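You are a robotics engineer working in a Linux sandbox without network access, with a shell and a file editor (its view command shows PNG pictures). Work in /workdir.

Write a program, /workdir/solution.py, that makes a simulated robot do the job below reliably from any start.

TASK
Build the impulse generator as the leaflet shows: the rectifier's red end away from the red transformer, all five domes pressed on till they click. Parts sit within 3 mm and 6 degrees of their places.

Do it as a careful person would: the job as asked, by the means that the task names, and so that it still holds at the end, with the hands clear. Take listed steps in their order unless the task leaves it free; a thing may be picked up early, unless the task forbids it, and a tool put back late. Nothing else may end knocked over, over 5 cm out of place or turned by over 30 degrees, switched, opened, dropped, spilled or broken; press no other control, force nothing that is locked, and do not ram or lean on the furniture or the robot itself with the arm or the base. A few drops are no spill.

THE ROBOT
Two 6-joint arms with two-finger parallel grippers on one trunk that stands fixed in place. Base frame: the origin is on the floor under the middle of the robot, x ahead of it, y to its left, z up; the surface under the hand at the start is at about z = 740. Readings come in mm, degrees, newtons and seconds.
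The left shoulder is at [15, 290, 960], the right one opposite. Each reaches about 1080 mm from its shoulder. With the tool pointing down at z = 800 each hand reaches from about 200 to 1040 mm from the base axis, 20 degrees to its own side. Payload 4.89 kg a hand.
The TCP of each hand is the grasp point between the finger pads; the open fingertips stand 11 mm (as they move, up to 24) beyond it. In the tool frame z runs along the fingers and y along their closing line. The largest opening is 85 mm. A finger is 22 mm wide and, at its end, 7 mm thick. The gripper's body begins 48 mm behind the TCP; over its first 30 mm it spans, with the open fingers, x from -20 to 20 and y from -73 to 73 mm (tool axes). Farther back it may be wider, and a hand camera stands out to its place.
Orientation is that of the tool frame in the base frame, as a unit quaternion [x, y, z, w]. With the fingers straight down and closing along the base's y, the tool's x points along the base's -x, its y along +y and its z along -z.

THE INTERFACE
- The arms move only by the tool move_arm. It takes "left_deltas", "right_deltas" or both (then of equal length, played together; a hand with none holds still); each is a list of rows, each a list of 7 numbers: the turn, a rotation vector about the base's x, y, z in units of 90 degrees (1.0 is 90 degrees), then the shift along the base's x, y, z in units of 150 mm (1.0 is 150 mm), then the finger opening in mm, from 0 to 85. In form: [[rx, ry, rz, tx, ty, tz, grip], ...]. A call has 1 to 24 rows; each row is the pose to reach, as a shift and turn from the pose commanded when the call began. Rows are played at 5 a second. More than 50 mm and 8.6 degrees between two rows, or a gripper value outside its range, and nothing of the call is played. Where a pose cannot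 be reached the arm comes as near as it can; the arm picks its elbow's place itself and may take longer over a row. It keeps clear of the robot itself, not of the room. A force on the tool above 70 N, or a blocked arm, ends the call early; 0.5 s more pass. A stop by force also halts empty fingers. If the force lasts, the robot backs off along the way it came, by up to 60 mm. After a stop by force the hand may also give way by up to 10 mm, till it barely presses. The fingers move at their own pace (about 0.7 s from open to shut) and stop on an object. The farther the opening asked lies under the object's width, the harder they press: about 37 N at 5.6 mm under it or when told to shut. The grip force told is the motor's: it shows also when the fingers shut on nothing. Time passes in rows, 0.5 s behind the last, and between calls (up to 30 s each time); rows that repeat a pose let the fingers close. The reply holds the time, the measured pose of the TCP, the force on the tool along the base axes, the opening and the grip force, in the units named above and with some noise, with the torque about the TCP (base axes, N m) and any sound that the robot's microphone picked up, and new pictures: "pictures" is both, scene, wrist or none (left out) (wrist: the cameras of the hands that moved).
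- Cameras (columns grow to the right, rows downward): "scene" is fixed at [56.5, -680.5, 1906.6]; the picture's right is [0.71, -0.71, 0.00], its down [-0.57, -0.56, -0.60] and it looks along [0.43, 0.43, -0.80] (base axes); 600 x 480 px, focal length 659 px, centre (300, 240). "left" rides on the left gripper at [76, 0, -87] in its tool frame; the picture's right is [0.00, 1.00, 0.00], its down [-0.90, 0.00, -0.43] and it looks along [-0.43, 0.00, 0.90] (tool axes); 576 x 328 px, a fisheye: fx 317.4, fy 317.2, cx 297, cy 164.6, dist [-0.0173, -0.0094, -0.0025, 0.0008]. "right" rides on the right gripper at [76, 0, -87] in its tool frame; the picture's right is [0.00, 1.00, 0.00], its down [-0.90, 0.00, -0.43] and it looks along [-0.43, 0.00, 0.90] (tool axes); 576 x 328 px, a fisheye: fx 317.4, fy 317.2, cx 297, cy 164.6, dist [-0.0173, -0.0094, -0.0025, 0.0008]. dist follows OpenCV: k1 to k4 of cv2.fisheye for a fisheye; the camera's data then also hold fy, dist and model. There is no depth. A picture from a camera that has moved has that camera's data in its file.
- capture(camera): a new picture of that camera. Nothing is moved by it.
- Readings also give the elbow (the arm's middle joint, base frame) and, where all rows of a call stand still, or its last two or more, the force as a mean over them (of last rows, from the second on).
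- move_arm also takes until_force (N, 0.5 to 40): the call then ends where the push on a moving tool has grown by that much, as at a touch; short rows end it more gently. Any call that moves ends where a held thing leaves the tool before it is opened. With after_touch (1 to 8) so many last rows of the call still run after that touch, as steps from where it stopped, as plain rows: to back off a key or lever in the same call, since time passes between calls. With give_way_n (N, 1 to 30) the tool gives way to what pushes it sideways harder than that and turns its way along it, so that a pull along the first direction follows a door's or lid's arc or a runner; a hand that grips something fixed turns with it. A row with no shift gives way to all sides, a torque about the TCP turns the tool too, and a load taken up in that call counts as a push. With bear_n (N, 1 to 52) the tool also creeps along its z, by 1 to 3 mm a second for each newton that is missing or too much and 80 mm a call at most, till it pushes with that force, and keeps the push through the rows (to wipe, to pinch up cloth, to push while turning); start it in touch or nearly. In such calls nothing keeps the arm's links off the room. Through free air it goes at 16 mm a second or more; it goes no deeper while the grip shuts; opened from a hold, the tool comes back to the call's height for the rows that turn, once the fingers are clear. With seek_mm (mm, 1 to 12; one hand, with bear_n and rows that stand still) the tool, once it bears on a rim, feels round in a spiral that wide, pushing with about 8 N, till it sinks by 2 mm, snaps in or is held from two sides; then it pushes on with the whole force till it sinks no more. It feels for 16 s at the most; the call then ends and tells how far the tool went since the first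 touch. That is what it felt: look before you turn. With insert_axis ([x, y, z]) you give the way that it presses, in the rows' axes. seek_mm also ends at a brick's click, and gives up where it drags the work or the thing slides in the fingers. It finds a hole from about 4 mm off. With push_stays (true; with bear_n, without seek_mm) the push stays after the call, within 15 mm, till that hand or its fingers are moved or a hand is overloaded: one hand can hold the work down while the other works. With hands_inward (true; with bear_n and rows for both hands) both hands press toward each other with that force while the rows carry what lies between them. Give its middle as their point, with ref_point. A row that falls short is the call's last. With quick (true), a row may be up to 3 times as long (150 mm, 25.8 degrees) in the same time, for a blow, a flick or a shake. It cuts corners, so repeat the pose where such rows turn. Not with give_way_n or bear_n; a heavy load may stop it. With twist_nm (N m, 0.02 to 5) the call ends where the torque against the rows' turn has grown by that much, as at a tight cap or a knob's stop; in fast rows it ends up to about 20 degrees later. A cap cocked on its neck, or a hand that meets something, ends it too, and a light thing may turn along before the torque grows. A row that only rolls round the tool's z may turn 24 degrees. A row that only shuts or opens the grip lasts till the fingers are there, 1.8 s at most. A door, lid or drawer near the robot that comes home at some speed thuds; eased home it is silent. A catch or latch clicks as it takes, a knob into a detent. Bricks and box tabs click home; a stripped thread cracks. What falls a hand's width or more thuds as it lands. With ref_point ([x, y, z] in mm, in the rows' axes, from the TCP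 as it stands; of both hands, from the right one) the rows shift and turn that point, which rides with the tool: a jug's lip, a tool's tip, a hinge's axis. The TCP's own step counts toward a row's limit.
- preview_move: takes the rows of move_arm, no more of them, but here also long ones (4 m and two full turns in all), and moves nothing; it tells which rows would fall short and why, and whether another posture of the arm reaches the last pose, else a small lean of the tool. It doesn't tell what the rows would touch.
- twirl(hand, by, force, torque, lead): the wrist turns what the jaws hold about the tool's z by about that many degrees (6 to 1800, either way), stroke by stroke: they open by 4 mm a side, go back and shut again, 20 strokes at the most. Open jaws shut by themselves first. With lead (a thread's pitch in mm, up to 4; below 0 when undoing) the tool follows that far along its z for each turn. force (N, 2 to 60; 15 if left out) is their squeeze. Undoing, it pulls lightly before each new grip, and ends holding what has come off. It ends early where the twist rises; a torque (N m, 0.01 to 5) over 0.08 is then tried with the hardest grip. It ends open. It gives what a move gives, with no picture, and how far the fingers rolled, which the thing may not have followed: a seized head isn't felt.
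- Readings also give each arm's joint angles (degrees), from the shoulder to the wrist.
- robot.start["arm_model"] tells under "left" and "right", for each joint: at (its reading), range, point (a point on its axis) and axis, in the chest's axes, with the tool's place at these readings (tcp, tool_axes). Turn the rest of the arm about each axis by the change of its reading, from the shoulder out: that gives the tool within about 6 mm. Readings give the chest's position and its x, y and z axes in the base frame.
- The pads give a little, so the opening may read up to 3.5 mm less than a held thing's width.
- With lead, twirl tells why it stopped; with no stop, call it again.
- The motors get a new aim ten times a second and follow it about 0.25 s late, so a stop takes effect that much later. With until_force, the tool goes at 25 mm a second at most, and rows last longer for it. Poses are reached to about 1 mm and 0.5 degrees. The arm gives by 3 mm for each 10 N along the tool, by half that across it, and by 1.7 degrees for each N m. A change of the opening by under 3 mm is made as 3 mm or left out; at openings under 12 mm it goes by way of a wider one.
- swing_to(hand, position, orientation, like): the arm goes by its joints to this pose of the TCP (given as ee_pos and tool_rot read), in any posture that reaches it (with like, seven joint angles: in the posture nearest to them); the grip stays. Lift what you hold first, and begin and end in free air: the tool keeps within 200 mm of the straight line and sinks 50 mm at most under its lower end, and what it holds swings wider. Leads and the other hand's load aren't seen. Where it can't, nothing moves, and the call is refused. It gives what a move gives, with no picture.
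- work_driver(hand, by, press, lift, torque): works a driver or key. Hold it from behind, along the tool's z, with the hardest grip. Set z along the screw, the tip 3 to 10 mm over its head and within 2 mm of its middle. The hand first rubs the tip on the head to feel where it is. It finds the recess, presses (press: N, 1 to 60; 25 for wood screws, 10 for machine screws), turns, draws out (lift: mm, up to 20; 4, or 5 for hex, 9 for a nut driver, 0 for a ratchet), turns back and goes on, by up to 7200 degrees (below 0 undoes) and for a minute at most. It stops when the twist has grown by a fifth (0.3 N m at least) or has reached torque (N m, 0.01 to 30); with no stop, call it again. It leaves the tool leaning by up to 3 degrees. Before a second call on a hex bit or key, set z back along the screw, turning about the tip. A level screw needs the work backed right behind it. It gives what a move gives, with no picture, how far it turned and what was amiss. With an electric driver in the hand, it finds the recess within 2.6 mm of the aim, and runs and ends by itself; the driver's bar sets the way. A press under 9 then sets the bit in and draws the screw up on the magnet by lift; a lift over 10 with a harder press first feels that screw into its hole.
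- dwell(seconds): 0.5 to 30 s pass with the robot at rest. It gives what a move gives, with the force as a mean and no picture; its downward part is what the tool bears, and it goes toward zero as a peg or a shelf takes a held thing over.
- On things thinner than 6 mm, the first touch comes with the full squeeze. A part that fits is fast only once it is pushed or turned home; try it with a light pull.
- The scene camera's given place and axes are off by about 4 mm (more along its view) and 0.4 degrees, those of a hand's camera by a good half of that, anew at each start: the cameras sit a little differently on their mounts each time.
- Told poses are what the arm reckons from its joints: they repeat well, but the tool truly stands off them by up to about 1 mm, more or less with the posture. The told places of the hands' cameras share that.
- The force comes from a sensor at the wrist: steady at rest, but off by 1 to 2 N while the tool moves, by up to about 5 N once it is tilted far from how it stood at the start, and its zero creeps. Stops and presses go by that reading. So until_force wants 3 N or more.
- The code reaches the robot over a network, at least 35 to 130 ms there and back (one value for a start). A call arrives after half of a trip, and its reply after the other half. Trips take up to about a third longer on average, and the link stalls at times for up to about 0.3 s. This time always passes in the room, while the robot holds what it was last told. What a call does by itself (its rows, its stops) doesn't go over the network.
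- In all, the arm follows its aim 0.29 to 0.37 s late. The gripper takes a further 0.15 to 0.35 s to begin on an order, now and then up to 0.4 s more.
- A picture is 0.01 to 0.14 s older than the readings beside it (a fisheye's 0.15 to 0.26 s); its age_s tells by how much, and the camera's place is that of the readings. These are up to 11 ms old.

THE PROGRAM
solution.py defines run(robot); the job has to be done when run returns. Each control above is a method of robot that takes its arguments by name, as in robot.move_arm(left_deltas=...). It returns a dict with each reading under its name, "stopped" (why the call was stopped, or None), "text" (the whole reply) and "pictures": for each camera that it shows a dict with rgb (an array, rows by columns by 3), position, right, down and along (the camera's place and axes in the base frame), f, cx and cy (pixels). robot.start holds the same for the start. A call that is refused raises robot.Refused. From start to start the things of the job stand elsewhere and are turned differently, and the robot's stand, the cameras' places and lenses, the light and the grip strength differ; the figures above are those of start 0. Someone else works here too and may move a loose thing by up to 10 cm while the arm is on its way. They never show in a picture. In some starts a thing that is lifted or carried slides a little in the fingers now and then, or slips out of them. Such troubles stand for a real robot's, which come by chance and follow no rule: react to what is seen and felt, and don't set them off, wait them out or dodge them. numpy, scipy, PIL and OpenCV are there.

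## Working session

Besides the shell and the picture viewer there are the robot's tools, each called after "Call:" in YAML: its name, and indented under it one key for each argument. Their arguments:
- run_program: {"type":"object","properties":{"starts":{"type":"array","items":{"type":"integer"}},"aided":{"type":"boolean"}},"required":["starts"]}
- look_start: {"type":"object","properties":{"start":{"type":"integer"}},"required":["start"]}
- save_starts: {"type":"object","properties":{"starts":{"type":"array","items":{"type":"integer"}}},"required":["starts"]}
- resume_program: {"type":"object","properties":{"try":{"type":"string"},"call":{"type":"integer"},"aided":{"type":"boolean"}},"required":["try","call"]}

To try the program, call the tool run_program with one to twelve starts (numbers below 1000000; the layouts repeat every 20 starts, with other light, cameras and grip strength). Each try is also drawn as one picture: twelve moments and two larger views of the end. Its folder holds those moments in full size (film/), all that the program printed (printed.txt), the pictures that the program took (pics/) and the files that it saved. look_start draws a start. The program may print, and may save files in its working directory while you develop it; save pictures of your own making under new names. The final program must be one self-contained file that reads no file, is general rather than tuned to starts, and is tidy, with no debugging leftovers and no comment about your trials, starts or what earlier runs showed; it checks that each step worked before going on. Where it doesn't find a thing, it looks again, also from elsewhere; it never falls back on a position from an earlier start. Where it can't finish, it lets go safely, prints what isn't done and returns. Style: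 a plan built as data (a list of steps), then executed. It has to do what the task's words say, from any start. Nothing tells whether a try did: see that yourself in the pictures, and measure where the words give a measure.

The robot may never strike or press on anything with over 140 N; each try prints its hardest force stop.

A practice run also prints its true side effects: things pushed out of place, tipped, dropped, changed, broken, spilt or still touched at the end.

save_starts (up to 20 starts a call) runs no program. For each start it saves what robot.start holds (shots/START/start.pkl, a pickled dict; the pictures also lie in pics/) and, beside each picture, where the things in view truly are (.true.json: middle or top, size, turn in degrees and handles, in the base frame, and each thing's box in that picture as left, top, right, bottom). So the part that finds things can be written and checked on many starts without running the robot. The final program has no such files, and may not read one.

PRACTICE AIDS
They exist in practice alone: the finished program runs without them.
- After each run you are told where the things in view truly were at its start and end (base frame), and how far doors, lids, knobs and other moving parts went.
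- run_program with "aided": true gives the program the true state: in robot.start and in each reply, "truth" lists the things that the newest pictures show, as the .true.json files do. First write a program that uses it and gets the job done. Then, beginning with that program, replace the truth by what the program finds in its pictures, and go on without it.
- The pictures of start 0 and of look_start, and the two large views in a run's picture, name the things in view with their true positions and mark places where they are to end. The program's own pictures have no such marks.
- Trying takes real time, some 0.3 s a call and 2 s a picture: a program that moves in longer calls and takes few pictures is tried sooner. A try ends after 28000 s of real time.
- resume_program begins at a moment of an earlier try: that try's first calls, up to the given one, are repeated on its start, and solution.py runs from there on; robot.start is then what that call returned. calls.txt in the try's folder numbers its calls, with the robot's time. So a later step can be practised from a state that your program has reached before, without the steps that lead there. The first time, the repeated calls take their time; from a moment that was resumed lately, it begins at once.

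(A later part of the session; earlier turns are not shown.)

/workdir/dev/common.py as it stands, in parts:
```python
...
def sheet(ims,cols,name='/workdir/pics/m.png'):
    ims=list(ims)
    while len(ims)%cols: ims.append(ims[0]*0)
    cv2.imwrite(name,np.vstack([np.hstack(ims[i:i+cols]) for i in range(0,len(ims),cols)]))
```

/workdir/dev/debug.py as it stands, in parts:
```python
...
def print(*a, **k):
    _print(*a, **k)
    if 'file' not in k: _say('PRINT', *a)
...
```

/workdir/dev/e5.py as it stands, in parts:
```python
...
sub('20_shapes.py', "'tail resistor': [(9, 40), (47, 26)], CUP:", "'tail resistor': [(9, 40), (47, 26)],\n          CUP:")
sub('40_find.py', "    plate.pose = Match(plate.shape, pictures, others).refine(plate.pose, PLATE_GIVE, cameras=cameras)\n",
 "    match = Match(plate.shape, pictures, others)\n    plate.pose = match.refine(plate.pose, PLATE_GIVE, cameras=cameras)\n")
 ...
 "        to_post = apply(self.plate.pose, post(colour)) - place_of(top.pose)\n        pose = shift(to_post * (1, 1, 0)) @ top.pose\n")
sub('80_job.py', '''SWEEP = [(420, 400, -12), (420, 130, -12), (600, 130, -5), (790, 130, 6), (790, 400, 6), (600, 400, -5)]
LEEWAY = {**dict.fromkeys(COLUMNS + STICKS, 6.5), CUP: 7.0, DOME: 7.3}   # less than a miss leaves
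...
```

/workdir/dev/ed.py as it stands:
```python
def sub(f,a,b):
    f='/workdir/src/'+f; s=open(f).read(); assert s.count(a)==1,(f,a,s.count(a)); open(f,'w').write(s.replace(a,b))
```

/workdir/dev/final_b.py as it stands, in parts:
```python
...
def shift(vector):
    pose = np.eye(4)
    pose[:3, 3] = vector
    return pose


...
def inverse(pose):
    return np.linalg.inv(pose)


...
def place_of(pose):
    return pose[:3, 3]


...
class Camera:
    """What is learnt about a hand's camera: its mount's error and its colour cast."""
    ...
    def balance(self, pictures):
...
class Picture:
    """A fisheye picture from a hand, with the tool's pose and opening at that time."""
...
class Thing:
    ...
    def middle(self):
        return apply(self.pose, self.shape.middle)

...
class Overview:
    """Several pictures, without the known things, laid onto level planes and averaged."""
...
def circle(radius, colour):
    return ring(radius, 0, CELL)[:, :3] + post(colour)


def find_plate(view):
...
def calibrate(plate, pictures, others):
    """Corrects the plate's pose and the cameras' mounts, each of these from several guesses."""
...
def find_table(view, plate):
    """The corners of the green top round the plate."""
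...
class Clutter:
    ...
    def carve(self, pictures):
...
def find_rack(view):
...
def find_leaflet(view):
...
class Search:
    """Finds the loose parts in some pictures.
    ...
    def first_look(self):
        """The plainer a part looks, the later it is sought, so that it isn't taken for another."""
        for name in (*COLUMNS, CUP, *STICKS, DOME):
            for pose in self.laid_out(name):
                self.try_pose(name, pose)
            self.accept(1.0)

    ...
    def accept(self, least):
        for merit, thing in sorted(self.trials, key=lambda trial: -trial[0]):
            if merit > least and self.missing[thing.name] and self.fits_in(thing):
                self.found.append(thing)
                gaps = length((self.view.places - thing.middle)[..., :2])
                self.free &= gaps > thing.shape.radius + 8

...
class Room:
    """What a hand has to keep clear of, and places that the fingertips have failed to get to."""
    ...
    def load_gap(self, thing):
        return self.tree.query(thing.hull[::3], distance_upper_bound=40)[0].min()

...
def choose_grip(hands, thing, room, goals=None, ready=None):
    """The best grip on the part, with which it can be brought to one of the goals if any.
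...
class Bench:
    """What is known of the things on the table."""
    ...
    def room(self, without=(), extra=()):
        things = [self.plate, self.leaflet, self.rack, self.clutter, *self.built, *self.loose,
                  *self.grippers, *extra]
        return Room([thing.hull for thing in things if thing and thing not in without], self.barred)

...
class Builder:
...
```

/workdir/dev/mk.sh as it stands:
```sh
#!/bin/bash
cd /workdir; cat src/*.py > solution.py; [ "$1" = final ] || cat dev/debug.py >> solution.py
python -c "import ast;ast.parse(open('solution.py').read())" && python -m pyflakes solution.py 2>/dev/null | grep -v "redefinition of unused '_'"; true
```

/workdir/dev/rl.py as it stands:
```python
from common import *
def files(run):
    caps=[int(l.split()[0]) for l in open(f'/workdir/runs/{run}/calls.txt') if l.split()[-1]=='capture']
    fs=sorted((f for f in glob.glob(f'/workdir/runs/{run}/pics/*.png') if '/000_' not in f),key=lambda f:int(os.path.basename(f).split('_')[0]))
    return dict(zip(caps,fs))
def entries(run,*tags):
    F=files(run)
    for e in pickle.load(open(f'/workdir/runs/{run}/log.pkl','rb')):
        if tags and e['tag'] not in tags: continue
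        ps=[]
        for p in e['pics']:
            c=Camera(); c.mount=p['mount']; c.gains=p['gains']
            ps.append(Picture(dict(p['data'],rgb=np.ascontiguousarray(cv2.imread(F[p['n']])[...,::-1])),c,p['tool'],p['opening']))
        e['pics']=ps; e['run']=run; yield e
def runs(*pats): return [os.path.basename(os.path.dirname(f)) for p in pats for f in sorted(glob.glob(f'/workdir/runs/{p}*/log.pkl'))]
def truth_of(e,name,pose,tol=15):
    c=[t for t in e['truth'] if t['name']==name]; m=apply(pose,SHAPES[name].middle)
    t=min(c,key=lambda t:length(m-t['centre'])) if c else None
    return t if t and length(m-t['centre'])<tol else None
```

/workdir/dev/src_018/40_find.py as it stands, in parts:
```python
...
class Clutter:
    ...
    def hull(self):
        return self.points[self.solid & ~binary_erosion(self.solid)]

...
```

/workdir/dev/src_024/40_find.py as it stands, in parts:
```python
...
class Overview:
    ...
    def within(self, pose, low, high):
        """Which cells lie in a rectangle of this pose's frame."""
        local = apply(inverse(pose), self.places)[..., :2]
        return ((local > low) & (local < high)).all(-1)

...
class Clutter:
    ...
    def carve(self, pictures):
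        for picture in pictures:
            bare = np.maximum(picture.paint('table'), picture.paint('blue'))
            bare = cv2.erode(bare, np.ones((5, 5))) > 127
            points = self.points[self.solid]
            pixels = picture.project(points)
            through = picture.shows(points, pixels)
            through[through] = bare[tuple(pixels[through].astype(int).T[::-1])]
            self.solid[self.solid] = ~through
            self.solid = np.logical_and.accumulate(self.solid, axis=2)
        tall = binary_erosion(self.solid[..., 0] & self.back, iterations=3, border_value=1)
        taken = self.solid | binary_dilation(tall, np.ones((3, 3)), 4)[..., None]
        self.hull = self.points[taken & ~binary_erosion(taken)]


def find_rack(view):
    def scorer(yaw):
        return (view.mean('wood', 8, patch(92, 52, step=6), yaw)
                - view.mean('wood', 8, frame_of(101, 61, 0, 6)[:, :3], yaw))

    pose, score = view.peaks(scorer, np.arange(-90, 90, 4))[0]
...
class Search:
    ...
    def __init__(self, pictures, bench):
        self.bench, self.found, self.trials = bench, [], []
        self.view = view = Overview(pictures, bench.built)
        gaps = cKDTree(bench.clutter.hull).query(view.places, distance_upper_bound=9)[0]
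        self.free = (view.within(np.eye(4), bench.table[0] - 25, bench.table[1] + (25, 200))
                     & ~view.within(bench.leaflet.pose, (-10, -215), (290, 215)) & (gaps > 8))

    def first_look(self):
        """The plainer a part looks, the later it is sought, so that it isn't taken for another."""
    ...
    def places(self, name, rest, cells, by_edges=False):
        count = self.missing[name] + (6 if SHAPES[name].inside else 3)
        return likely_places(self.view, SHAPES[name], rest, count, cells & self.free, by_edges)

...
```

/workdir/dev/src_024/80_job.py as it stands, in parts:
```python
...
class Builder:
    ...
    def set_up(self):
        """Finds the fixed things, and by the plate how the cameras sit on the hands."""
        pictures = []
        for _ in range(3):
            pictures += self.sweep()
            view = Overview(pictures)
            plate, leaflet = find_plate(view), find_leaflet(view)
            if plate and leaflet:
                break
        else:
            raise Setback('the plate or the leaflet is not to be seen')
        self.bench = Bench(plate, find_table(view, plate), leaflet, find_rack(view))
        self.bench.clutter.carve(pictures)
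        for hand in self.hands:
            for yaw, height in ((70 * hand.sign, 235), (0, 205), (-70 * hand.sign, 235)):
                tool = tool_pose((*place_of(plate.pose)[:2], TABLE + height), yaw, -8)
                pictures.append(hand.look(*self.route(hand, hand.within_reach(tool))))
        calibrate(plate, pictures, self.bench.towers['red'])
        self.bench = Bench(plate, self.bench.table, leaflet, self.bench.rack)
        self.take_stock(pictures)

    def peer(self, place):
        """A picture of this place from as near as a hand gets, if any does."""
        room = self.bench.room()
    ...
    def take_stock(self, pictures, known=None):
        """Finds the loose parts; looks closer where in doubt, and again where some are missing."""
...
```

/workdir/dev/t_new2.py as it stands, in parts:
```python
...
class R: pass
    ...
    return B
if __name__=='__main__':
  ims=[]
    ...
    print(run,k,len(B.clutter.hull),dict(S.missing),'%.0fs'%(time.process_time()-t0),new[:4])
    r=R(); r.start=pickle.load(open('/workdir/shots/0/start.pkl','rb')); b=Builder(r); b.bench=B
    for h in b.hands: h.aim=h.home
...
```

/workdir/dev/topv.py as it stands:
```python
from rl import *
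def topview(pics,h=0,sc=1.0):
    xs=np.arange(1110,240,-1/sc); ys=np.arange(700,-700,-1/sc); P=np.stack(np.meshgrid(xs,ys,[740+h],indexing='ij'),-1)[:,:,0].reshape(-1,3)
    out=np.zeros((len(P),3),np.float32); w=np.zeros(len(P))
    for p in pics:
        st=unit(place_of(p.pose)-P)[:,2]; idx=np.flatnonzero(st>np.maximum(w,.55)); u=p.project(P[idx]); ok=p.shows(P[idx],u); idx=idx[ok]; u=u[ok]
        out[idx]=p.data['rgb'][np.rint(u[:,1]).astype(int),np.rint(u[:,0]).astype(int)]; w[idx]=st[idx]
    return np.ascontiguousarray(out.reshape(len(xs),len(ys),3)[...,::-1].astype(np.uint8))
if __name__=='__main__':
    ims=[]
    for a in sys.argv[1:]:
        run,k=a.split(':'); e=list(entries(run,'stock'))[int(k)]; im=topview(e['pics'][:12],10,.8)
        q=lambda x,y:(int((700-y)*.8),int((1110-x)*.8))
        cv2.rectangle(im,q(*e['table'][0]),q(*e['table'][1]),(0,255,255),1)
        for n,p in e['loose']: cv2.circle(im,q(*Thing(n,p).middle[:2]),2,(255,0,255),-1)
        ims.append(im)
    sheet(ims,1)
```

View /workdir/pics/m402.png

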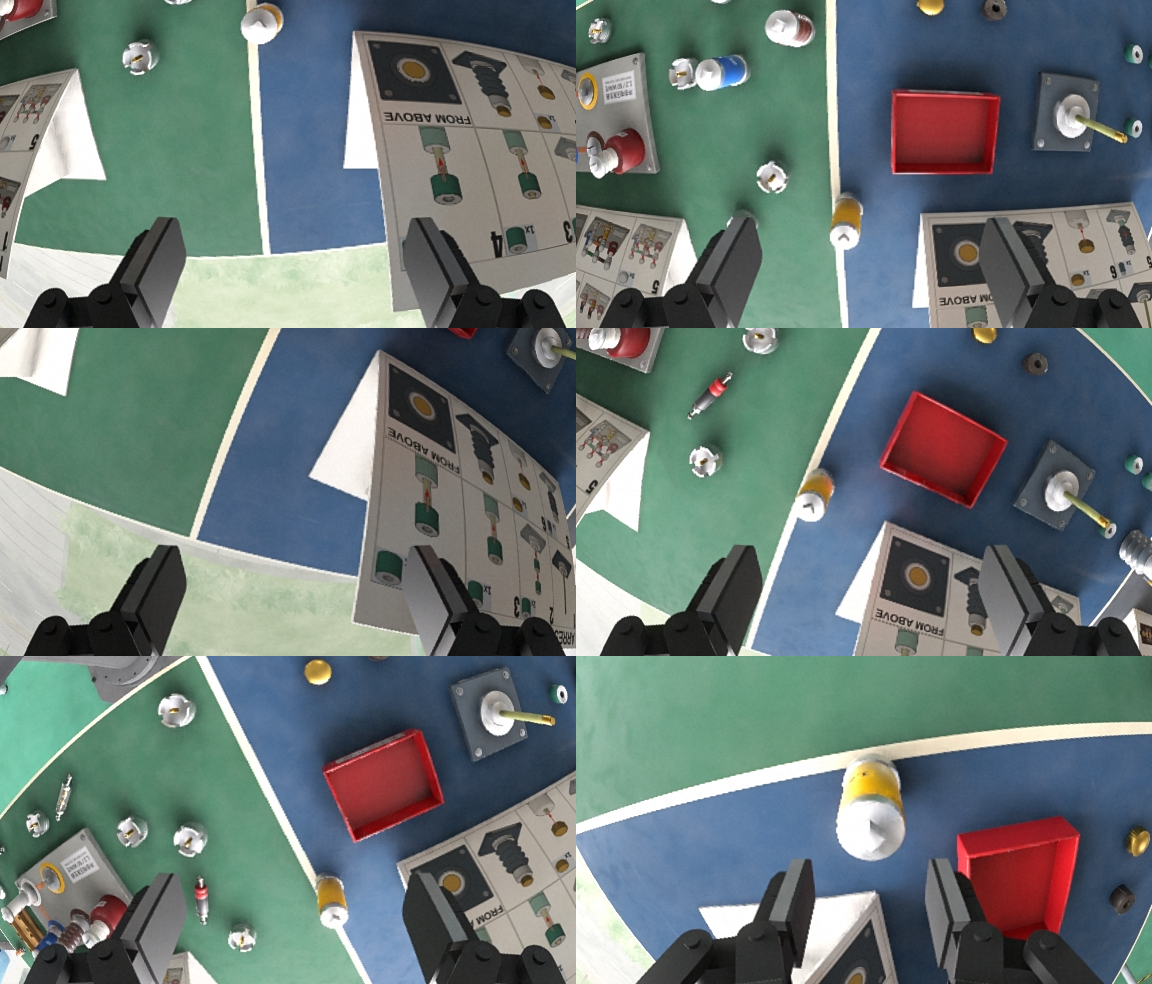

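```bash
cd /workdir/dev; cat common.py | head -40; cat > t_402.py <<'E'
from t_new2 import *
import json
def load(run):
    cams={'left':Camera(),'right':Camera()}; out=[]
    fs=sorted((f for f in glob.glob(f'/workdir/runs/{run}/pics/*.png') if '/000_' not in f),key=lambda f:int(os.path.basename(f).split('_')[0]))
    M=shift((76,0,-87)); M[:3,:3]=np.array([[0,1,0],[-.9026,0,-.4305],[-.4305,0,.9026]]).T
    def mk(f):
        d=json.load(open(f[:-3]+'json')); d['rgb']=np.ascontiguousarray(cv2.imread(f)[...,::-1]); side=f[:-4].split('_')[-1]
        p=Picture(d,cams[side],np.eye(4),85); p.tool=p.told@inverse(M); p.side=side; p.n=int(os.path.basename(f).split('_')[0]); return p
    return fs,mk,cams
def start(run):
    fs,mk,cams=load(run); P=[mk(f) for f in fs[:18]]
    cams['left'].balance(P[:6]); cams['right'].balance(P[6:12])
    view=Overview(P[:12]); plate,leaflet=find_plate(view),find_leaflet(view)
    B=Bench(plate,find_table(view,plate),leaflet,find_rack(view)); calibrate(plate,P,B.towers['red']); B=Bench(plate,B.table,leaflet,B.rack)
    r=R(); r.start=pickle.load(open('/workdir/shots/0/start.pkl','rb')); b=Builder(r); b.bench=B
    for h in b.hands: h.aim=h.home
    B.clutter.carve(P); S=Search(P,B); S.first_look(); S.accept(.72); B.loose=S.found
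    return b,B,P,fs,mk
def draw(B,P):
    c=B.clutter.hull; im=topview(P[:12],10,.9); q=lambda x,y:(int((700-y)*.9),int((1110-x)*.9))
    for x,y,z in c[np.argsort(c[:,2])]: cv2.circle(im,q(x,y),1,tuple(int(k) for k in cv2.applyColorMap(np.uint8([[min(255,(z-740)*.9)]]),cv2.COLORMAP_JET)[0,0]),-1)
    return im[:,:420]
if __name__=='__main__':
    b,B,P,fs,mk=start('024_start402'); print(B.table)
    t=[t for t in B.loose if t.name.startswith('yellow')][0]; print(t.middle); ims=[]
    ns=[int(os.path.basename(f).split('_')[0]) for f in fs]
    for n in (None,195,229,262,295,328):
        if n: i=ns.index(n); B.clutter.carve([mk(f) for f in fs[i:i+12]])
        c=choose_grip(b.hands,t,B.room([t])); print(n,c.cost,Room([B.clutter.hull]).load_gap(t)); 
        if n in (None,229,328): ims.append(draw(B,P))
    sheet(ims,3)
E
time python t_402.py
```

```text
import sys,glob,pickle,os,time,types
import numpy as np, cv2
src=''.join(open(f).read() for f in sorted(glob.glob('/workdir/src/*.py')))
if open('/workdir/dev/sol.py').read()!=src: open('/workdir/dev/sol.py','w').write(src)
os.environ['OMP_NUM_THREADS']='1'; cv2.setNumThreads(1); np.set_printoptions(suppress=True,linewidth=200)
sys.path.insert(0,'/workdir/dev')
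from sol import *
def load(s,calib=True):
    f=[x for x in glob.glob(f'/workdir/runs/00[678]_start{s}/data.pkl')][0]
    d=pickle.load(open(f,'rb')); cams={k:Camera() for k in('left','right')}
    for e in d['log']: e['pic']=Picture(e['data'],cams[e['side']],e['tool'],e['opening'])
    for k,c in cams.items(): c.balance([e['pic'] for e in d['log'] if e['side']==k and e['tag']=='survey'])
    d['cams']=cams; d['survey']=[e['pic'] for e in d['log'] if e['tag']=='survey']
    if calib:
        c=pickle.load(open('/workdir/dev/calib.pkl','rb'))[s]
        d['plate']=c['plate']
        for k in cams: cams[k].mount=c[k]
    return d
def true_pose(t):
    c=np.array(t['centre'],float)
    if t['size'][0]>90:
        return shift(c)@turn(Z*t['yaw'])@turn(Y*90)
    return shift((c[0],c[1],740))@turn(Z*t['yaw'])
def crop(pic,shape,pose,half=60,sc=3,text='',ctr=None):
    u0=pic.project(apply(pose,[0,0,(shape.top+shape.foot)/2]) if ctr is None else ctr); M=np.array([[sc,0,sc*(half-u0[0])],[0,sc,sc*(half-u0[1])]])
    im=cv2.warpAffine(np.ascontiguousarray(pic.data['rgb'][...,::-1]),M,(int(2*half*sc),)*2,flags=cv2.INTER_CUBIC)
    for u in pic.project(apply(pose,np.vstack([np.zeros((0,6))]+[c for _,c in Match(shape,[pic]).curves(pose)])[:,:3])):
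        q=np.round((u-u0+half)*sc).astype(int)
        if 0<=q.min() and q.max()<len(im): im[q[1]:q[1]+2,q[0]:q[0]+2]=(255,0,255)
    cv2.putText(im,text,(3,12),0,.42,(0,255,255),1); return im
def sheet(ims,cols,name='/workdir/pics/m.png'):
    ims=list(ims)
    while len(ims)%cols: ims.append(ims[0]*0)
    cv2.imwrite(name,np.vstack([np.hstack(ims[i:i+cols]) for i in range(0,len(ims),cols)]))
[[ 375. -517.]
 [1107.  335.]]
[740.09488607 367.4749669  787.        ]
None 30.0 1.557976468199581
195 30.0 1.557976468199581
229 30.0 1.557976468199581
262 30.0 1.557976468199581
295 30.0 1.557976468199581
328 1.535057163951092 1.557976468199581
real	2m1.331s
user	2m5.793s
sys	0m0.660s
```

View /workdir/pics/m.png

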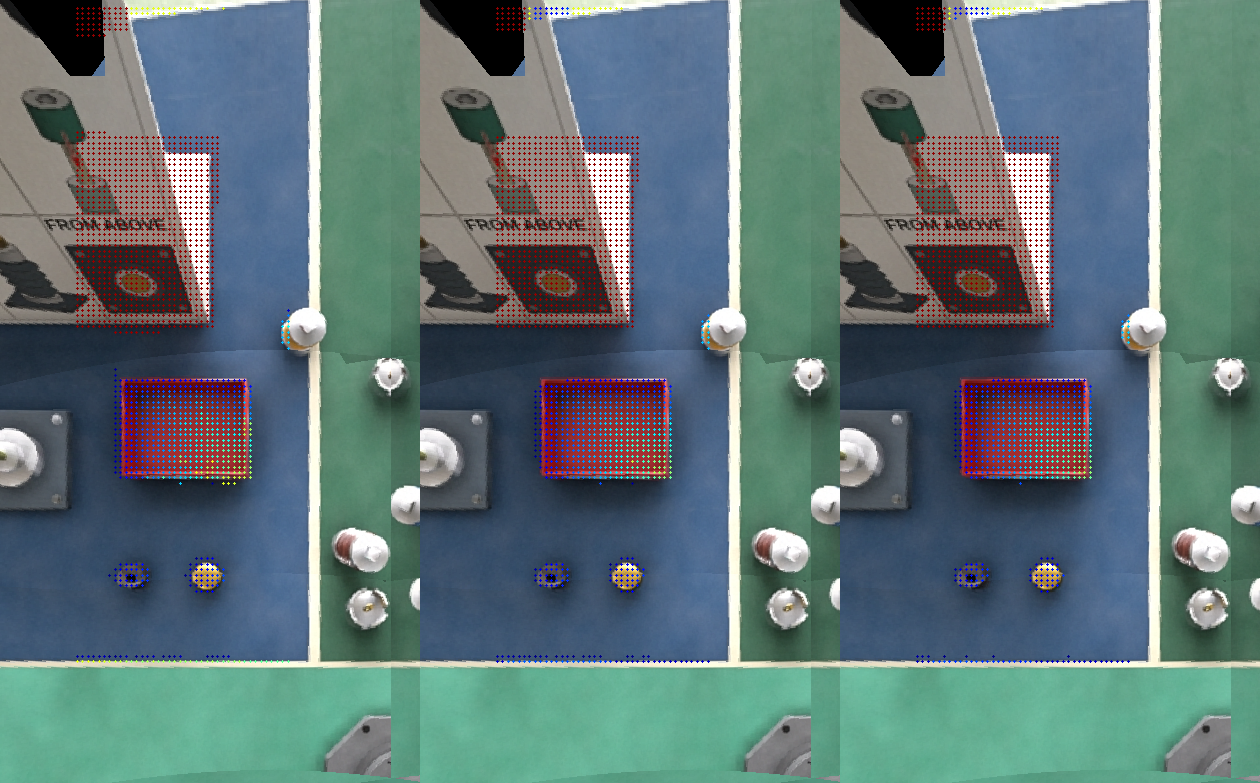

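```bash
cd /workdir/dev; ls ../shots | tr '\n' ' '; ls ../shots/2 ../shots/2/pics; python - <<'E'
import json,glob,pickle,numpy as np
from common import *
cal=pickle.load(open('calib.pkl','rb'))
for s in range(20):
    T={}
    for f in glob.glob(f'../shots/{s}/pics/*.true.json'):
        d=json.load(open(f)); d=d['things'] if isinstance(d,dict) else d
        for t in d: T[(t['name'],tuple(np.round(t.get('centre',t.get('middle')))))]=t
    p=cal[s]['plate']; p=place_of(p if isinstance(p,np.ndarray) else p.pose)
    ys=sorted((k[1][1]-p[1],k[0][:6]) for k in T)
    print(s,p.round()[:2],len(T),[(round(a),b) for a,b in ys[-2:]],[(round(a),b) for a,b in ys[:1]])
E
```

```text
0 1 10 11 12 13 14 15 16 17 18 19 2 3 4 5 6 7 8 9 ../shots/2:
pics
start.pkl

../shots/2/pics:
000_left.json
000_left.png
000_left.true.json
000_right.json
000_right.png
000_right.true.json
000_scene.json
000_scene.png
000_scene.true.json
0 [695. -91.] 16 [(403, 'connec'), (425, 'yellow')] [(-372, 'corona')]
1 [ 695. -140.] 16 [(332, 'connec'), (354, 'tail r')] [(-414, 'green ')]
2 [595. -90.] 16 [(401, 'suppor'), (457, 'yellow')] [(-388, 'orange')]
3 [ 544. -140.] 16 [(389, 'blue c'), (415, 'connec')] [(-407, 'spark ')]
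4 [695.  10.] 16 [(311, 'connec'), (380, 'blue c')] [(-360, 'corona')]
5 [545. -90.] 16 [(376, 'connec'), (393, 'tail r')] [(-374, 'spark ')]
6 [646.  10.] 16 [(393, 'tail r'), (439, 'blue c')] [(-405, 'corona')]
7 [596.  60.] 16 [(416, 'blue c'), (429, 'yellow')] [(-351, 'green ')]
8 [ 595. -140.] 16 [(359, 'suppor'), (427, 'blue c')] [(-422, 'rectif')]
9 [ 645. -140.] 16 [(399, 'blue c'), (426, 'connec')] [(-392, 'green ')]
10 [545.  10.] 16 [(319, 'yellow'), (350, 'tail r')] [(-364, 'corona')]
11 [645.  59.] 16 [(363, 'blue c'), (369, 'connec')] [(-402, 'orange')]
12 [645.   9.] 16 [(289, 'tail r'), (379, 'yellow')] [(-383, 'corona')]
13 [ 594. -141.] 16 [(418, 'connec'), (425, 'suppor')] [(-382, 'corona')]
14 [694.  59.] 16 [(315, 'connec'), (415, 'blue c')] [(-394, 'corona')]
15 [695. -91.] 16 [(417, 'blue c'), (419, 'connec')] [(-382, 'corona')]
16 [595.  10.] 16 [(399, 'connec'), (421, 'connec')] [(-389, 'corona')]
17 [695. -40.] 16 [(412, 'connec'), (413, 'blue c')] [(-384, 'corona')]
18 [545.  10.] 16 [(377, 'connec'), (392, 'blue c')] [(-370, 'corona')]
19 [745. -40.] 16 [(343, 'blue c'), (373, 'connec')] [(-383, 'corona')]
```

```bash
cd /workdir/dev; python - <<'E'
from ed import sub
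sub('40_find.py','''        self.hull = self.points[taken & ~binary_erosion(taken)]
''','''        self.hull = self.points[taken & ~binary_erosion(taken)]

    def leave_out(self, parts):
        """Parts of the kit that stand over there are no clutter."""
        for part in parts:
            self.solid[cKDTree(part.hull[:, :2]).query(self.points[..., 0, :2])[0] < 15] = False
        self.carve([])
''')
sub('40_find.py','''        self.free = (view.within(np.eye(4), bench.table[0] - 25, bench.table[1] + (25, 200))
                     & ~view.within(bench.leaflet.pose, (-10, -215), (290, 215)) & (gaps > 8))
''','''        self.free = (view.within(np.eye(4), bench.table[0] - 25, bench.table[1] + (25, 200))
                     & ~view.within(bench.leaflet.pose, (-10, -215), (290, 215))
                     & ((gaps > 8) | (view.places[..., 1] < bench.table[1, 1] + 60)))
''')
sub('80_job.py','''        self.take_stock(pictures)

''','''        self.take_stock(pictures)
        self.bench.clutter.leave_out(self.bench.loose)

''')
E
sed -i 's/B.loose=S.found$/B.loose=S.found; B.clutter.leave_out(B.loose)/' t_402.py
cat > t_403.py <<'E'
from t_402 import *
for run in sys.argv[1:]:
    b,B,P,fs,mk=start(run); print(run,B.table.ravel(),len(B.loose),[(t.name[:4],*t.middle.round().tolist()[:2],round(choose_grip(b.hands,t,B.room([t])).cost,1)) for t in B.loose if t.middle[1]>B.table[1,1]-60])
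E
python t_403.py 024_start402 024_start400 024_start403; ls ../runs/024_start401/pics | grep png | tr '\n' ' ' | cut -c1-900
```

```text
024_start402 [ 375. -517. 1107.  335.] 18 [('yell', 740.0, 367.0, np.float64(0.0)), ('supp', 503.0, 311.0, np.float64(0.0)), ('conn', 433.0, 295.0, np.float64(0.1))]
024_start400 [ 483. -517. 1107.  335.] 18 [('yell', 821.0, 335.0, np.float64(0.1)), ('conn', 589.0, 313.0, np.float64(0.0))]
024_start403 [ 330. -565. 1107.  287.] 18 [('blue', 579.0, 249.0, np.float64(0.0)), ('conn', 458.0, 275.0, np.float64(0.0))]
000_left.png 000_right.png 000_scene.png 005_left.png 008_left.png 010_left.png 013_left.png 015_left.png 018_left.png 021_right.png 024_right.png 026_right.png 029_right.png 031_right.png 034_right.png 038_left.png 040_left.png 043_left.png 047_right.png 049_right.png 052_right.png 055_right.png 057_right.png 060_right.png 062_right.png 071_right.png 080_right.png 083_right.png 090_right.png 097_right.png 106_right.png 110_left.png 121_left.png 125_left.png 134_left.png 137_left.png 139_left.png 141_left.png 143_left.png 146_left.png 148_left.png 151_right.png 153_right.png 155_right.png 157_right.png 160_right.png 162_right.png 165_right.png 168_right.png 175_right.png 183_right.png 192_right.png 194_right.png 202_right.png 210_right.png 214_left.png 222_left.png 230_left.png 232_left.png 241_left.png 250_left.png 253_right.png 261_right.png 269_right.png 271_right.png 278_right.png 28
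```

```bash
cd /workdir; python - <<'E'
import cv2,numpy as np
d='/workdir/runs/024_start401/pics/'
ims=[cv2.imread(d+f) for f in ['110_left.png','121_left.png','125_left.png','134_left.png']]
cv2.imwrite('/workdir/pics/m401.png',np.vstack([np.hstack(ims[i:i+2]) for i in (0,2)]))
E
```

```text
(no output)
```

View /workdir/pics/m401.png

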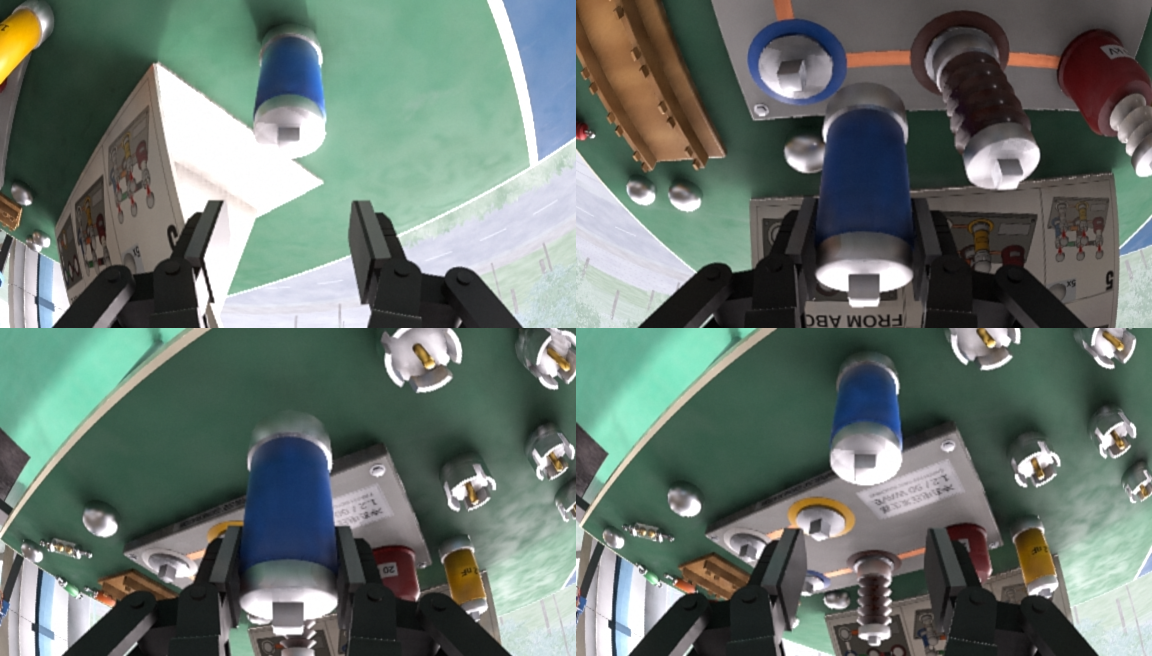

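```bash
cd /workdir; bash dev/mk.sh final; python dev/lint.py; awk 'length>100' src/*.py; cp solution.py dev/final_c.py; rm -rf dev/src_025; cp -r src dev/src_025; rm -rf runs/02[12]_*/pics
```

```text
unused globals set()
unused methods set()
unused attrs set()
unused in hides {'eye'}
```

Call:
run_program:
  starts: [406,407,408,409,410,411,412,413]

```text
start 406: the program ran to its end; ended at 1241 s after 523 calls; force stops 0; side effects: none; picture: runs/025_start406/film.png
truly, at the start (base frame, mm): support insulator middle [488.0, 161.0, 787.0], turned 30.0 degrees; blue capacitor middle [640.0, 449.0, 787.0], turned -174.0 degrees; tail resistor middle [835.0, 403.0, 787.0], turned 110.0 degrees; yellow capacitor middle [774.0, 239.0, 787.0], turned -21.0 degrees; connecting cup middle [567.0, 390.0, 757.0], turned 129.0 degrees; connecting cup middle [656.0, 354.0, 757.0], turned 51.0 degrees; connecting cup middle [491.0, 282.0, 757.0], turned 9.0 degrees; connecting cup middle [480.0, 94.0, 757.0], turned -93.0 degrees; connecting cup middle [577.0, 239.0, 757.0], turned -121.0 degrees; rectifier stick middle [476.0, -68.0, 749.0], turned 113.0 degrees; green resistor middle [560.0, -228.0, 749.0], turned 82.0 degrees; spark gap tube middle [657.0, -134.0, 763.0], turned -124.0 degrees; orange resistor middle [734.0, -70.0, 763.0], turned 121.0 degrees; corona dome middle [793.0, -373.0, 752.0], turned -85.0 degrees; corona dome middle [505.0, -395.0, 752.0], turned 29.0 degrees; corona dome middle [608.0, -373.0, 752.0], turned 164.0 degrees
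truly, at the end (base frame, mm): support insulator middle [695.0, 10.0, 807.0], turned 0.0 degrees; blue capacitor middle [695.0, -95.0, 807.0], turned -178.0 degrees; tail resistor middle [590.0, -95.0, 807.0], turned 90.0 degrees; yellow capacitor middle [590.0, 10.0, 807.0], turned 1.0 degrees; connecting cup middle [695.0, 10.0, 862.0], turned 89.0 degrees; connecting cup middle [590.0, -95.0, 862.0], turned 1.0 degrees; connecting cup middle [695.0, 115.0, 862.0], turned 2.0 degrees; connecting cup middle [695.0, -95.0, 862.0], turned -90.0 degrees; connecting cup middle [590.0, 10.0, 862.0], turned 179.0 degrees; rectifier stick middle [696.0, 62.0, 864.0], turned -90.0 degrees; green resistor middle [695.0, -43.0, 864.0], turned 90.0 degrees; spark gap tube middle [642.0, -95.0, 864.0], turned 180.0 degrees; orange resistor middle [590.0, -43.0, 864.0], turned 90.0 degrees; corona dome middle [590.0, -95.0, 883.0], turned -55.0 degrees; corona dome middle [695.0, 115.0, 883.0], turned 67.0 degrees; corona dome middle [695.0, -95.0, 883.0], turned -167.0 degrees
fit the connecting cup at white: the left arm was stopped: stopped in row 6 (left hand): the held thing left the tool; the commanded pose is now the measured one
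The impulse generator is built.

start 407: the program ran to its end; ended at 1229 s after 525 calls; force stops 0; side effects: none; picture: runs/025_start407/film.png
truly, at the start (base frame, mm): support insulator middle [568.0, 271.0, 787.0], turned 155.0 degrees; blue capacitor middle [768.0, 475.0, 787.0], turned -128.0 degrees; tail resistor middle [575.0, 469.0, 787.0], turned -24.0 degrees; yellow capacitor middle [480.0, 489.0, 787.0], turned -76.0 degrees; connecting cup middle [760.0, 306.0, 757.0], turned -33.0 degrees; connecting cup middle [682.0, 268.0, 757.0], turned 74.0 degrees; connecting cup middle [444.0, 52.0, 757.0], turned 177.0 degrees; connecting cup middle [410.0, 304.0, 757.0], turned 144.0 degrees; connecting cup middle [512.0, 402.0, 757.0], turned 15.0 degrees; rectifier stick middle [649.0, -122.0, 749.0], turned 175.0 degrees; green resistor middle [558.0, -291.0, 749.0], turned 144.0 degrees; spark gap tube middle [721.0, 98.0, 749.0], turned -56.0 degrees; orange resistor middle [710.0, -264.0, 749.0], turned -180.0 degrees; corona dome middle [441.0, -137.0, 752.0], turned 16.0 degrees; corona dome middle [831.0, -275.0, 752.0], turned 81.0 degrees; corona dome middle [449.0, -208.0, 752.0], turned 170.0 degrees
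truly, at the end (base frame, mm): support insulator middle [645.0, 60.0, 807.0], turned 90.0 degrees; blue capacitor middle [645.0, -45.0, 807.0], turned -180.0 degrees; tail resistor middle [540.0, -45.0, 807.0], turned -91.0 degrees; yellow capacitor middle [540.0, 60.0, 807.0], turned -90.0 degrees; connecting cup middle [540.0, 60.0, 862.0], turned 0.0 degrees; connecting cup middle [540.0, -45.0, 862.0], turned -1.0 degrees; connecting cup middle [645.0, 60.0, 862.0], turned -179.0 degrees; connecting cup middle [645.0, -46.0, 862.0], turned 89.0 degrees; connecting cup middle [645.0, 165.0, 862.0], turned 0.0 degrees; rectifier stick middle [645.0, 113.0, 864.0], turned -90.0 degrees; green resistor middle [646.0, 8.0, 864.0], turned -90.0 degrees; spark gap tube middle [592.0, -46.0, 864.0], turned -180.0 degrees; orange resistor middle [540.0, 8.0, 864.0], turned -90.0 degrees; corona dome middle [645.0, -46.0, 883.0], turned 6.0 degrees; corona dome middle [540.0, 60.0, 883.0], turned 111.0 degrees; corona dome middle [645.0, 60.0, 883.0], turned -140.0 degrees
fit the rectifier stick at red and brown: the fingers missed the rectifier stick
The impulse generator is built.

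start 408: the program ran to its end; ended at 1210 s after 527 calls; force stops 0; side effects: none; picture: runs/025_start408/film.png
truly, at the start (base frame, mm): support insulator middle [808.0, 219.0, 787.0], turned -57.0 degrees; blue capacitor middle [554.0, 287.0, 787.0], turned -159.0 degrees; tail resistor middle [500.0, 114.0, 787.0], turned -55.0 degrees; yellow capacitor middle [446.0, -32.0, 787.0], turned -105.0 degrees; connecting cup middle [786.0, 145.0, 757.0], turned -109.0 degrees; connecting cup middle [702.0, 146.0, 757.0], turned -128.0 degrees; connecting cup middle [425.0, 125.0, 757.0], turned 28.0 degrees; connecting cup middle [706.0, 72.0, 757.0], turned 13.0 degrees; connecting cup middle [603.0, 159.0, 757.0], turned 148.0 degrees; rectifier stick middle [678.0, -562.0, 749.0], turned 165.0 degrees; green resistor middle [557.0, -205.0, 763.0], turned -175.0 degrees; spark gap tube middle [759.0, -125.0, 749.0], turned 94.0 degrees; orange resistor middle [419.0, -218.0, 749.0], turned 125.0 degrees; corona dome middle [854.0, -445.0, 752.0], turned -35.0 degrees; corona dome middle [506.0, -330.0, 752.0], turned 8.0 degrees; corona dome middle [380.0, -469.0, 752.0], turned 104.0 degrees
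truly, at the end (base frame, mm): support insulator middle [645.0, -140.0, 807.0], turned -90.0 degrees; blue capacitor middle [645.0, -245.0, 807.0], turned 180.0 degrees; tail resistor middle [540.0, -245.0, 807.0], turned -90.0 degrees; yellow capacitor middle [540.0, -140.0, 807.0], turned -91.0 degrees; connecting cup middle [540.0, -140.0, 862.0], turned -90.0 degrees; connecting cup middle [540.0, -245.0, 862.0], turned 179.0 degrees; connecting cup middle [645.0, -35.0, 862.0], turned 1.0 degrees; connecting cup middle [645.0, -140.0, 862.0], turned 0.0 degrees; connecting cup middle [645.0, -245.0, 862.0], turned 90.0 degrees; rectifier stick middle [646.0, -88.0, 864.0], turned -90.0 degrees; green resistor middle [645.0, -193.0, 864.0], turned -90.0 degrees; spark gap tube middle [593.0, -245.0, 864.0], turned 0.0 degrees; orange resistor middle [541.0, -192.0, 864.0], turned 90.0 degrees; corona dome middle [645.0, -245.0, 883.0], turned -25.0 degrees; corona dome middle [540.0, -245.0, 883.0], turned 29.0 degrees; corona dome middle [540.0, -140.0, 883.0], turned 154.0 degrees
fit the yellow capacitor at yellow: the right arm was stopped: stopped in row 7 (right hand): the held thing left the tool; the commanded pose is now the measured one
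fit the orange resistor at white and yellow: the left arm was stopped: stopped in row 23 (left hand): the held thing left the tool; the commanded pose is now the measured one
The impulse generator is built.

start 409: the program ran to its end; ended at 1043 s after 459 calls; force stops 0; side effects: none; picture: runs/025_start409/film.png
truly, at the start (base frame, mm): support insulator middle [786.0, -138.0, 787.0], turned -105.0 degrees; blue capacitor middle [502.0, 258.0, 787.0], turned 41.0 degrees; tail resistor middle [766.0, 34.0, 787.0], turned -162.0 degrees; yellow capacitor middle [487.0, 170.0, 787.0], turned 141.0 degrees; connecting cup middle [469.0, -54.0, 757.0], turned 156.0 degrees; connecting cup middle [660.0, 102.0, 757.0], turned -161.0 degrees; connecting cup middle [469.0, 53.0, 757.0], turned -57.0 degrees; connecting cup middle [549.0, 90.0, 757.0], turned -87.0 degrees; connecting cup middle [609.0, 286.0, 757.0], turned -157.0 degrees; rectifier stick middle [715.0, -390.0, 766.0], turned -90.0 degrees; green resistor middle [713.0, -532.0, 749.0], turned -93.0 degrees; spark gap tube middle [539.0, -329.0, 749.0], turned -6.0 degrees; orange resistor middle [652.0, -237.0, 763.0], turned -104.0 degrees; corona dome middle [948.0, -486.0, 752.0], turned 22.0 degrees; corona dome middle [862.0, -378.0, 752.0], turned -39.0 degrees; corona dome middle [543.0, -459.0, 752.0], turned -56.0 degrees
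truly, at the end (base frame, mm): support insulator middle [695.0, -141.0, 807.0], turned -90.0 degrees; blue capacitor middle [695.0, -245.0, 807.0], turned 1.0 degrees; tail resistor middle [590.0, -245.0, 807.0], turned -180.0 degrees; yellow capacitor middle [590.0, -140.0, 807.0], turned 90.0 degrees; connecting cup middle [590.0, -140.0, 862.0], turned 180.0 degrees; connecting cup middle [590.0, -246.0, 862.0], turned 179.0 degrees; connecting cup middle [695.0, -141.0, 862.0], turned -88.0 degrees; connecting cup middle [695.0, -245.0, 862.0], turned -89.0 degrees; connecting cup middle [695.0, -35.0, 862.0], turned -179.0 degrees; rectifier stick middle [695.0, -88.0, 864.0], turned -90.0 degrees; green resistor middle [695.0, -193.0, 864.0], turned 90.0 degrees; spark gap tube middle [642.0, -246.0, 864.0], turned 0.0 degrees; orange resistor middle [590.0, -193.0, 864.0], turned 90.0 degrees; corona dome middle [590.0, -140.0, 883.0], turned 42.0 degrees; corona dome middle [590.0, -246.0, 883.0], turned -29.0 degrees; corona dome middle [695.0, -141.0, 883.0], turned -26.0 degrees
The impulse generator is built.

start 410: the program ran to its end; ended at 1149 s after 506 calls; force stops 0; side effects: none; picture: runs/025_start410/film.png
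truly, at the start (base frame, mm): support insulator middle [786.0, 220.0, 787.0], turned 97.0 degrees; blue capacitor middle [387.0, 228.0, 787.0], turned 102.0 degrees; tail resistor middle [593.0, 360.0, 787.0], turned 58.0 degrees; yellow capacitor middle [370.0, 329.0, 787.0], turned 66.0 degrees; connecting cup middle [408.0, 125.0, 757.0], turned 97.0 degrees; connecting cup middle [613.0, 257.0, 757.0], turned -4.0 degrees; connecting cup middle [474.0, 303.0, 757.0], turned -174.0 degrees; connecting cup middle [372.0, 3.0, 757.0], turned 118.0 degrees; connecting cup middle [477.0, 233.0, 757.0], turned -84.0 degrees; rectifier stick middle [541.0, 64.0, 763.0], turned -100.0 degrees; green resistor middle [587.0, -261.0, 757.0], turned 151.0 degrees; spark gap tube middle [605.0, -44.0, 763.0], turned -154.0 degrees; orange resistor middle [354.0, -255.0, 749.0], turned -120.0 degrees; corona dome middle [656.0, -154.0, 752.0], turned -177.0 degrees; corona dome middle [428.0, -339.0, 752.0], turned 85.0 degrees; corona dome middle [756.0, -354.0, 752.0], turned -81.0 degrees
truly, at the end (base frame, mm): support insulator middle [595.0, 10.0, 807.0], turned 91.0 degrees; blue capacitor middle [595.0, -96.0, 807.0], turned 90.0 degrees; tail resistor middle [490.0, -95.0, 807.0], turned 0.0 degrees; yellow capacitor middle [490.0, 10.0, 807.0], turned 2.0 degrees; connecting cup middle [595.0, 10.0, 862.0], turned 92.0 degrees; connecting cup middle [490.0, 10.0, 862.0], turned 2.0 degrees; connecting cup middle [490.0, -95.0, 862.0], turned 179.0 degrees; connecting cup middle [595.0, -96.0, 862.0], turned 90.0 degrees; connecting cup middle [595.0, 115.0, 862.0], turned -89.0 degrees; rectifier stick middle [595.0, 62.0, 864.0], turned -90.0 degrees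; green resistor middle [595.0, -42.0, 864.0], turned -90.0 degrees; spark gap tube middle [543.0, -96.0, 864.0], turned -180.0 degrees; orange resistor middle [491.0, -41.0, 864.0], turned -90.0 degrees; corona dome middle [490.0, 10.0, 883.0], turned 103.0 degrees; corona dome middle [595.0, 115.0, 883.0], turned 125.0 degrees; corona dome middle [490.0, -95.0, 883.0], turned -52.0 degrees
fit the connecting cup at yellow: the left arm was stopped: stopped in row 5 (left hand): the held thing left the tool; the commanded pose is now the measured one
The impulse generator is built.

start 411: the program ran to its end; ended at 1306 s after 544 calls; force stops 0; side effects: none; picture: runs/025_start411/film.png
truly, at the start (base frame, mm): support insulator middle [778.0, 104.0, 787.0], turned 158.0 degrees; blue capacitor middle [891.0, 422.0, 787.0], turned -25.0 degrees; tail resistor middle [646.0, 319.0, 787.0], turned -130.0 degrees; yellow capacitor middle [501.0, 152.0, 787.0], turned 145.0 degrees; connecting cup middle [548.0, 326.0, 757.0], turned -146.0 degrees; connecting cup middle [516.0, 428.0, 757.0], turned -159.0 degrees; connecting cup middle [475.0, 242.0, 757.0], turned 108.0 degrees; connecting cup middle [785.0, 355.0, 757.0], turned -168.0 degrees; connecting cup middle [644.0, 411.0, 757.0], turned 68.0 degrees; rectifier stick middle [771.0, -27.0, 753.0], turned 36.0 degrees; green resistor middle [586.0, 17.0, 763.0], turned -156.0 degrees; spark gap tube middle [755.0, -84.0, 758.0], turned 9.0 degrees; orange resistor middle [570.0, -343.0, 749.0], turned -24.0 degrees; corona dome middle [830.0, -303.0, 752.0], turned -57.0 degrees; corona dome middle [751.0, -299.0, 752.0], turned 151.0 degrees; corona dome middle [463.0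, 32.0, 752.0], turned 138.0 degrees
truly, at the end (base frame, mm): support insulator middle [695.0, 60.0, 807.0], turned 180.0 degrees; blue capacitor middle [695.0, -45.0, 807.0], turned -91.0 degrees; tail resistor middle [590.0, -45.0, 807.0], turned 180.0 degrees; yellow capacitor middle [590.0, 60.0, 807.0], turned -179.0 degrees; connecting cup middle [695.0, -45.0, 862.0], turned 180.0 degrees; connecting cup middle [695.0, 165.0, 862.0], turned -178.0 degrees; connecting cup middle [695.0, 60.0, 862.0], turned 91.0 degrees; connecting cup middle [590.0, -45.0, 862.0], turned -179.0 degrees; connecting cup middle [590.0, 60.0, 862.0], turned 89.0 degrees; rectifier stick middle [696.0, 113.0, 864.0], turned -91.0 degrees; green resistor middle [696.0, 7.0, 864.0], turned -90.0 degrees; spark gap tube middle [642.0, -45.0, 864.0], turned 0.0 degrees; orange resistor middle [590.0, 7.0, 864.0], turned 90.0 degrees; corona dome middle [590.0, 60.0, 883.0], turned -26.0 degrees; corona dome middle [590.0, -45.0, 883.0], turned 167.0 degrees; corona dome middle [695.0, 165.0, 883.0], turned 138.0 degrees
fit the connecting cup at red: the left arm was stopped: stopped in row 6 (left hand): the held thing left the tool; the commanded pose is now the measured one
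fit the connecting cup at white: the left arm was stopped: stopped in row 14 (left hand): the held thing left the tool; the commanded pose is now the measured one
The impulse generator is built.

start 412: the program ran to its end; ended at 1891 s after 848 calls; force stops 0; side effects: none; picture: runs/025_start412/film.png
truly, at the start (base frame, mm): support insulator middle [783.0, 51.0, 787.0], turned 34.0 degrees; blue capacitor middle [755.0, 259.0, 787.0], turned 171.0 degrees; tail resistor middle [833.0, 298.0, 787.0], turned 64.0 degrees; yellow capacitor middle [616.0, 388.0, 787.0], turned -178.0 degrees; connecting cup middle [590.0, 274.0, 757.0], turned -96.0 degrees; connecting cup middle [499.0, 245.0, 757.0], turned -12.0 degrees; connecting cup middle [683.0, 240.0, 757.0], turned -130.0 degrees; connecting cup middle [463.0, 9.0, 757.0], turned -44.0 degrees; connecting cup middle [512.0, 141.0, 757.0], turned -172.0 degrees; rectifier stick middle [568.0, -279.0, 749.0], turned -91.0 degrees; green resistor middle [601.0, -170.0, 749.0], turned -174.0 degrees; spark gap tube middle [664.0, -68.0, 763.0], turned 61.0 degrees; orange resistor middle [640.0, 21.0, 765.0], turned 179.0 degrees; corona dome middle [579.0, -374.0, 752.0], turned 132.0 degrees; corona dome middle [735.0, -342.0, 752.0], turned -108.0 degrees; corona dome middle [443.0, -146.0, 752.0], turned -46.0 degrees
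truly, at the end (base frame, mm): support insulator middle [695.0, 9.0, 807.0], turned 0.0 degrees; blue capacitor middle [695.0, -95.0, 807.0], turned 178.0 degrees; tail resistor middle [799.0, 279.0, 787.0], turned 48.0 degrees; yellow capacitor middle [590.0, 10.0, 807.0], turned 180.0 degrees; connecting cup middle [695.0, 114.0, 862.0], turned -91.0 degrees; connecting cup middle [752.0, 221.0, 761.0], turned -113.0 degrees; connecting cup middle [643.0, 277.0, 757.0], turned -149.0 degrees; connecting cup middle [695.0, -95.0, 862.0], turned -91.0 degrees; connecting cup middle [695.0, 9.0, 862.0], turned 179.0 degrees; rectifier stick middle [568.0, -279.0, 749.0], turned -91.0 degrees; green resistor middle [561.0, 205.0, 749.0], turned -150.0 degrees; spark gap tube middle [656.0, -341.0, 749.0], turned -29.0 degrees; orange resistor middle [579.0, 100.0, 763.0], turned 126.0 degrees; corona dome middle [579.0, -374.0, 752.0], turned 132.0 degrees; corona dome middle [735.0, -342.0, 752.0], turned -108.0 degrees; corona dome middle [443.0, -146.0, 752.0], turned -46.0 degrees
fit the support insulator at brown: the fingers missed the orange resistor
fit the tail resistor at white: the left arm was stopped: stopped in row 10 (left hand): the held thing left the tool; the commanded pose is now the measured one
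fit the connecting cup at red: the left arm was stopped: stopped in row 23 (left hand): the held thing left the tool; the commanded pose is now the measured one
fit the connecting cup at white: the connecting cup met nothing where it was to stand
fit the connecting cup at white: the connecting cup met nothing where it was to stand
fit the connecting cup at white: the connecting cup met nothing where it was to stand
fit the connecting cup at white: the connecting cup met nothing where it was to stand
fit the connecting cup at white: the connecting cup met nothing where it was to stand
fit the connecting cup at white: the connecting cup met nothing where it was to stand
fit the connecting cup at white: the connecting cup met nothing where it was to stand
fit the connecting cup at white: the connecting cup met nothing where it was to stand
fit the connecting cup at white: the connecting cup met nothing where it was to stand
fit the connecting cup at white: the connecting cup met nothing where it was to stand
Stopping: the step was tried ten times. Not done:
  fit the connecting cup at white
  fit the connecting cup at yellow
  fit the rectifier stick at red and brown
  fit the green resistor at brown and blue
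  fit the spark gap tube at blue and white
  fit the orange resistor at white and yellow
  fit the corona dome at red
  press the corona dome at red
  fit the corona dome at brown
  press the corona dome at brown
  fit the corona dome at blue
  press the corona dome at blue
  fit the corona dome at white
  press the corona dome at white
  fit the corona dome at yellow
  press the corona dome at yellow

start 413: the program ran to its end; ended at 1434 s after 577 calls; force stops 0; side effects: none; picture: runs/025_start413/film.png
truly, at the start (base frame, mm): support insulator middle [639.0, 284.0, 787.0], turned -94.0 degrees; blue capacitor middle [462.0, 263.0, 787.0], turned 46.0 degrees; tail resistor middle [805.0, 270.0, 787.0], turned 77.0 degrees; yellow capacitor middle [713.0, -27.0, 787.0], turned -81.0 degrees; connecting cup middle [551.0, 277.0, 757.0], turned 20.0 degrees; connecting cup middle [498.0, 88.0, 757.0], turned 159.0 degrees; connecting cup middle [437.0, -100.0, 757.0], turned 87.0 degrees; connecting cup middle [713.0, 203.0, 757.0], turned -41.0 degrees; connecting cup middle [606.0, 178.0, 757.0], turned 136.0 degrees; rectifier stick middle [466.0, -195.0, 753.0], turned -11.0 degrees; green resistor middle [517.0, -362.0, 753.0], turned 22.0 degrees; spark gap tube middle [704.0, -205.0, 758.0], turned -175.0 degrees; orange resistor middle [593.0, -460.0, 749.0], turned 3.0 degrees; corona dome middle [642.0, -523.0, 752.0], turned 146.0 degrees; corona dome middle [420.0, -275.0, 752.0], turned 89.0 degrees; corona dome middle [902.0, -431.0, 752.0], turned 50.0 degrees
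truly, at the end (base frame, mm): support insulator middle [645.0, -140.0, 807.0], turned 179.0 degrees; blue capacitor middle [645.0, -245.0, 807.0], turned -1.0 degrees; tail resistor middle [540.0, -245.0, 807.0], turned 0.0 degrees; yellow capacitor middle [540.0, -140.0, 807.0], turned -89.0 degrees; connecting cup middle [645.0, -140.0, 862.0], turned 2.0 degrees; connecting cup middle [645.0, -245.0, 862.0], turned 91.0 degrees; connecting cup middle [645.0, -35.0, 862.0], turned 89.0 degrees; connecting cup middle [540.0, -140.0, 862.0], turned -89.0 degrees; connecting cup middle [540.0, -246.0, 862.0], turned 89.0 degrees; rectifier stick middle [644.0, -87.0, 864.0], turned -91.0 degrees; green resistor middle [646.0, -192.0, 864.0], turned 90.0 degrees; spark gap tube middle [594.0, -246.0, 864.0], turned -180.0 degrees; orange resistor middle [541.0, -192.0, 864.0], turned 90.0 degrees; corona dome middle [645.0, -245.0, 883.0], turned 177.0 degrees; corona dome middle [645.0, -35.0, 883.0], turned 112.0 degrees; corona dome middle [540.0, -140.0, 883.0], turned 84.0 degrees
fit the support insulator at brown: the left arm was stopped: stopped in row 6 (left hand): the held thing left the tool; the commanded pose is now the measured one
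fit the corona dome at yellow: the right arm was stopped: stopped in row 16 (right hand): the held thing left the tool; the commanded pose is now the measured one
The impulse generator is built.
```

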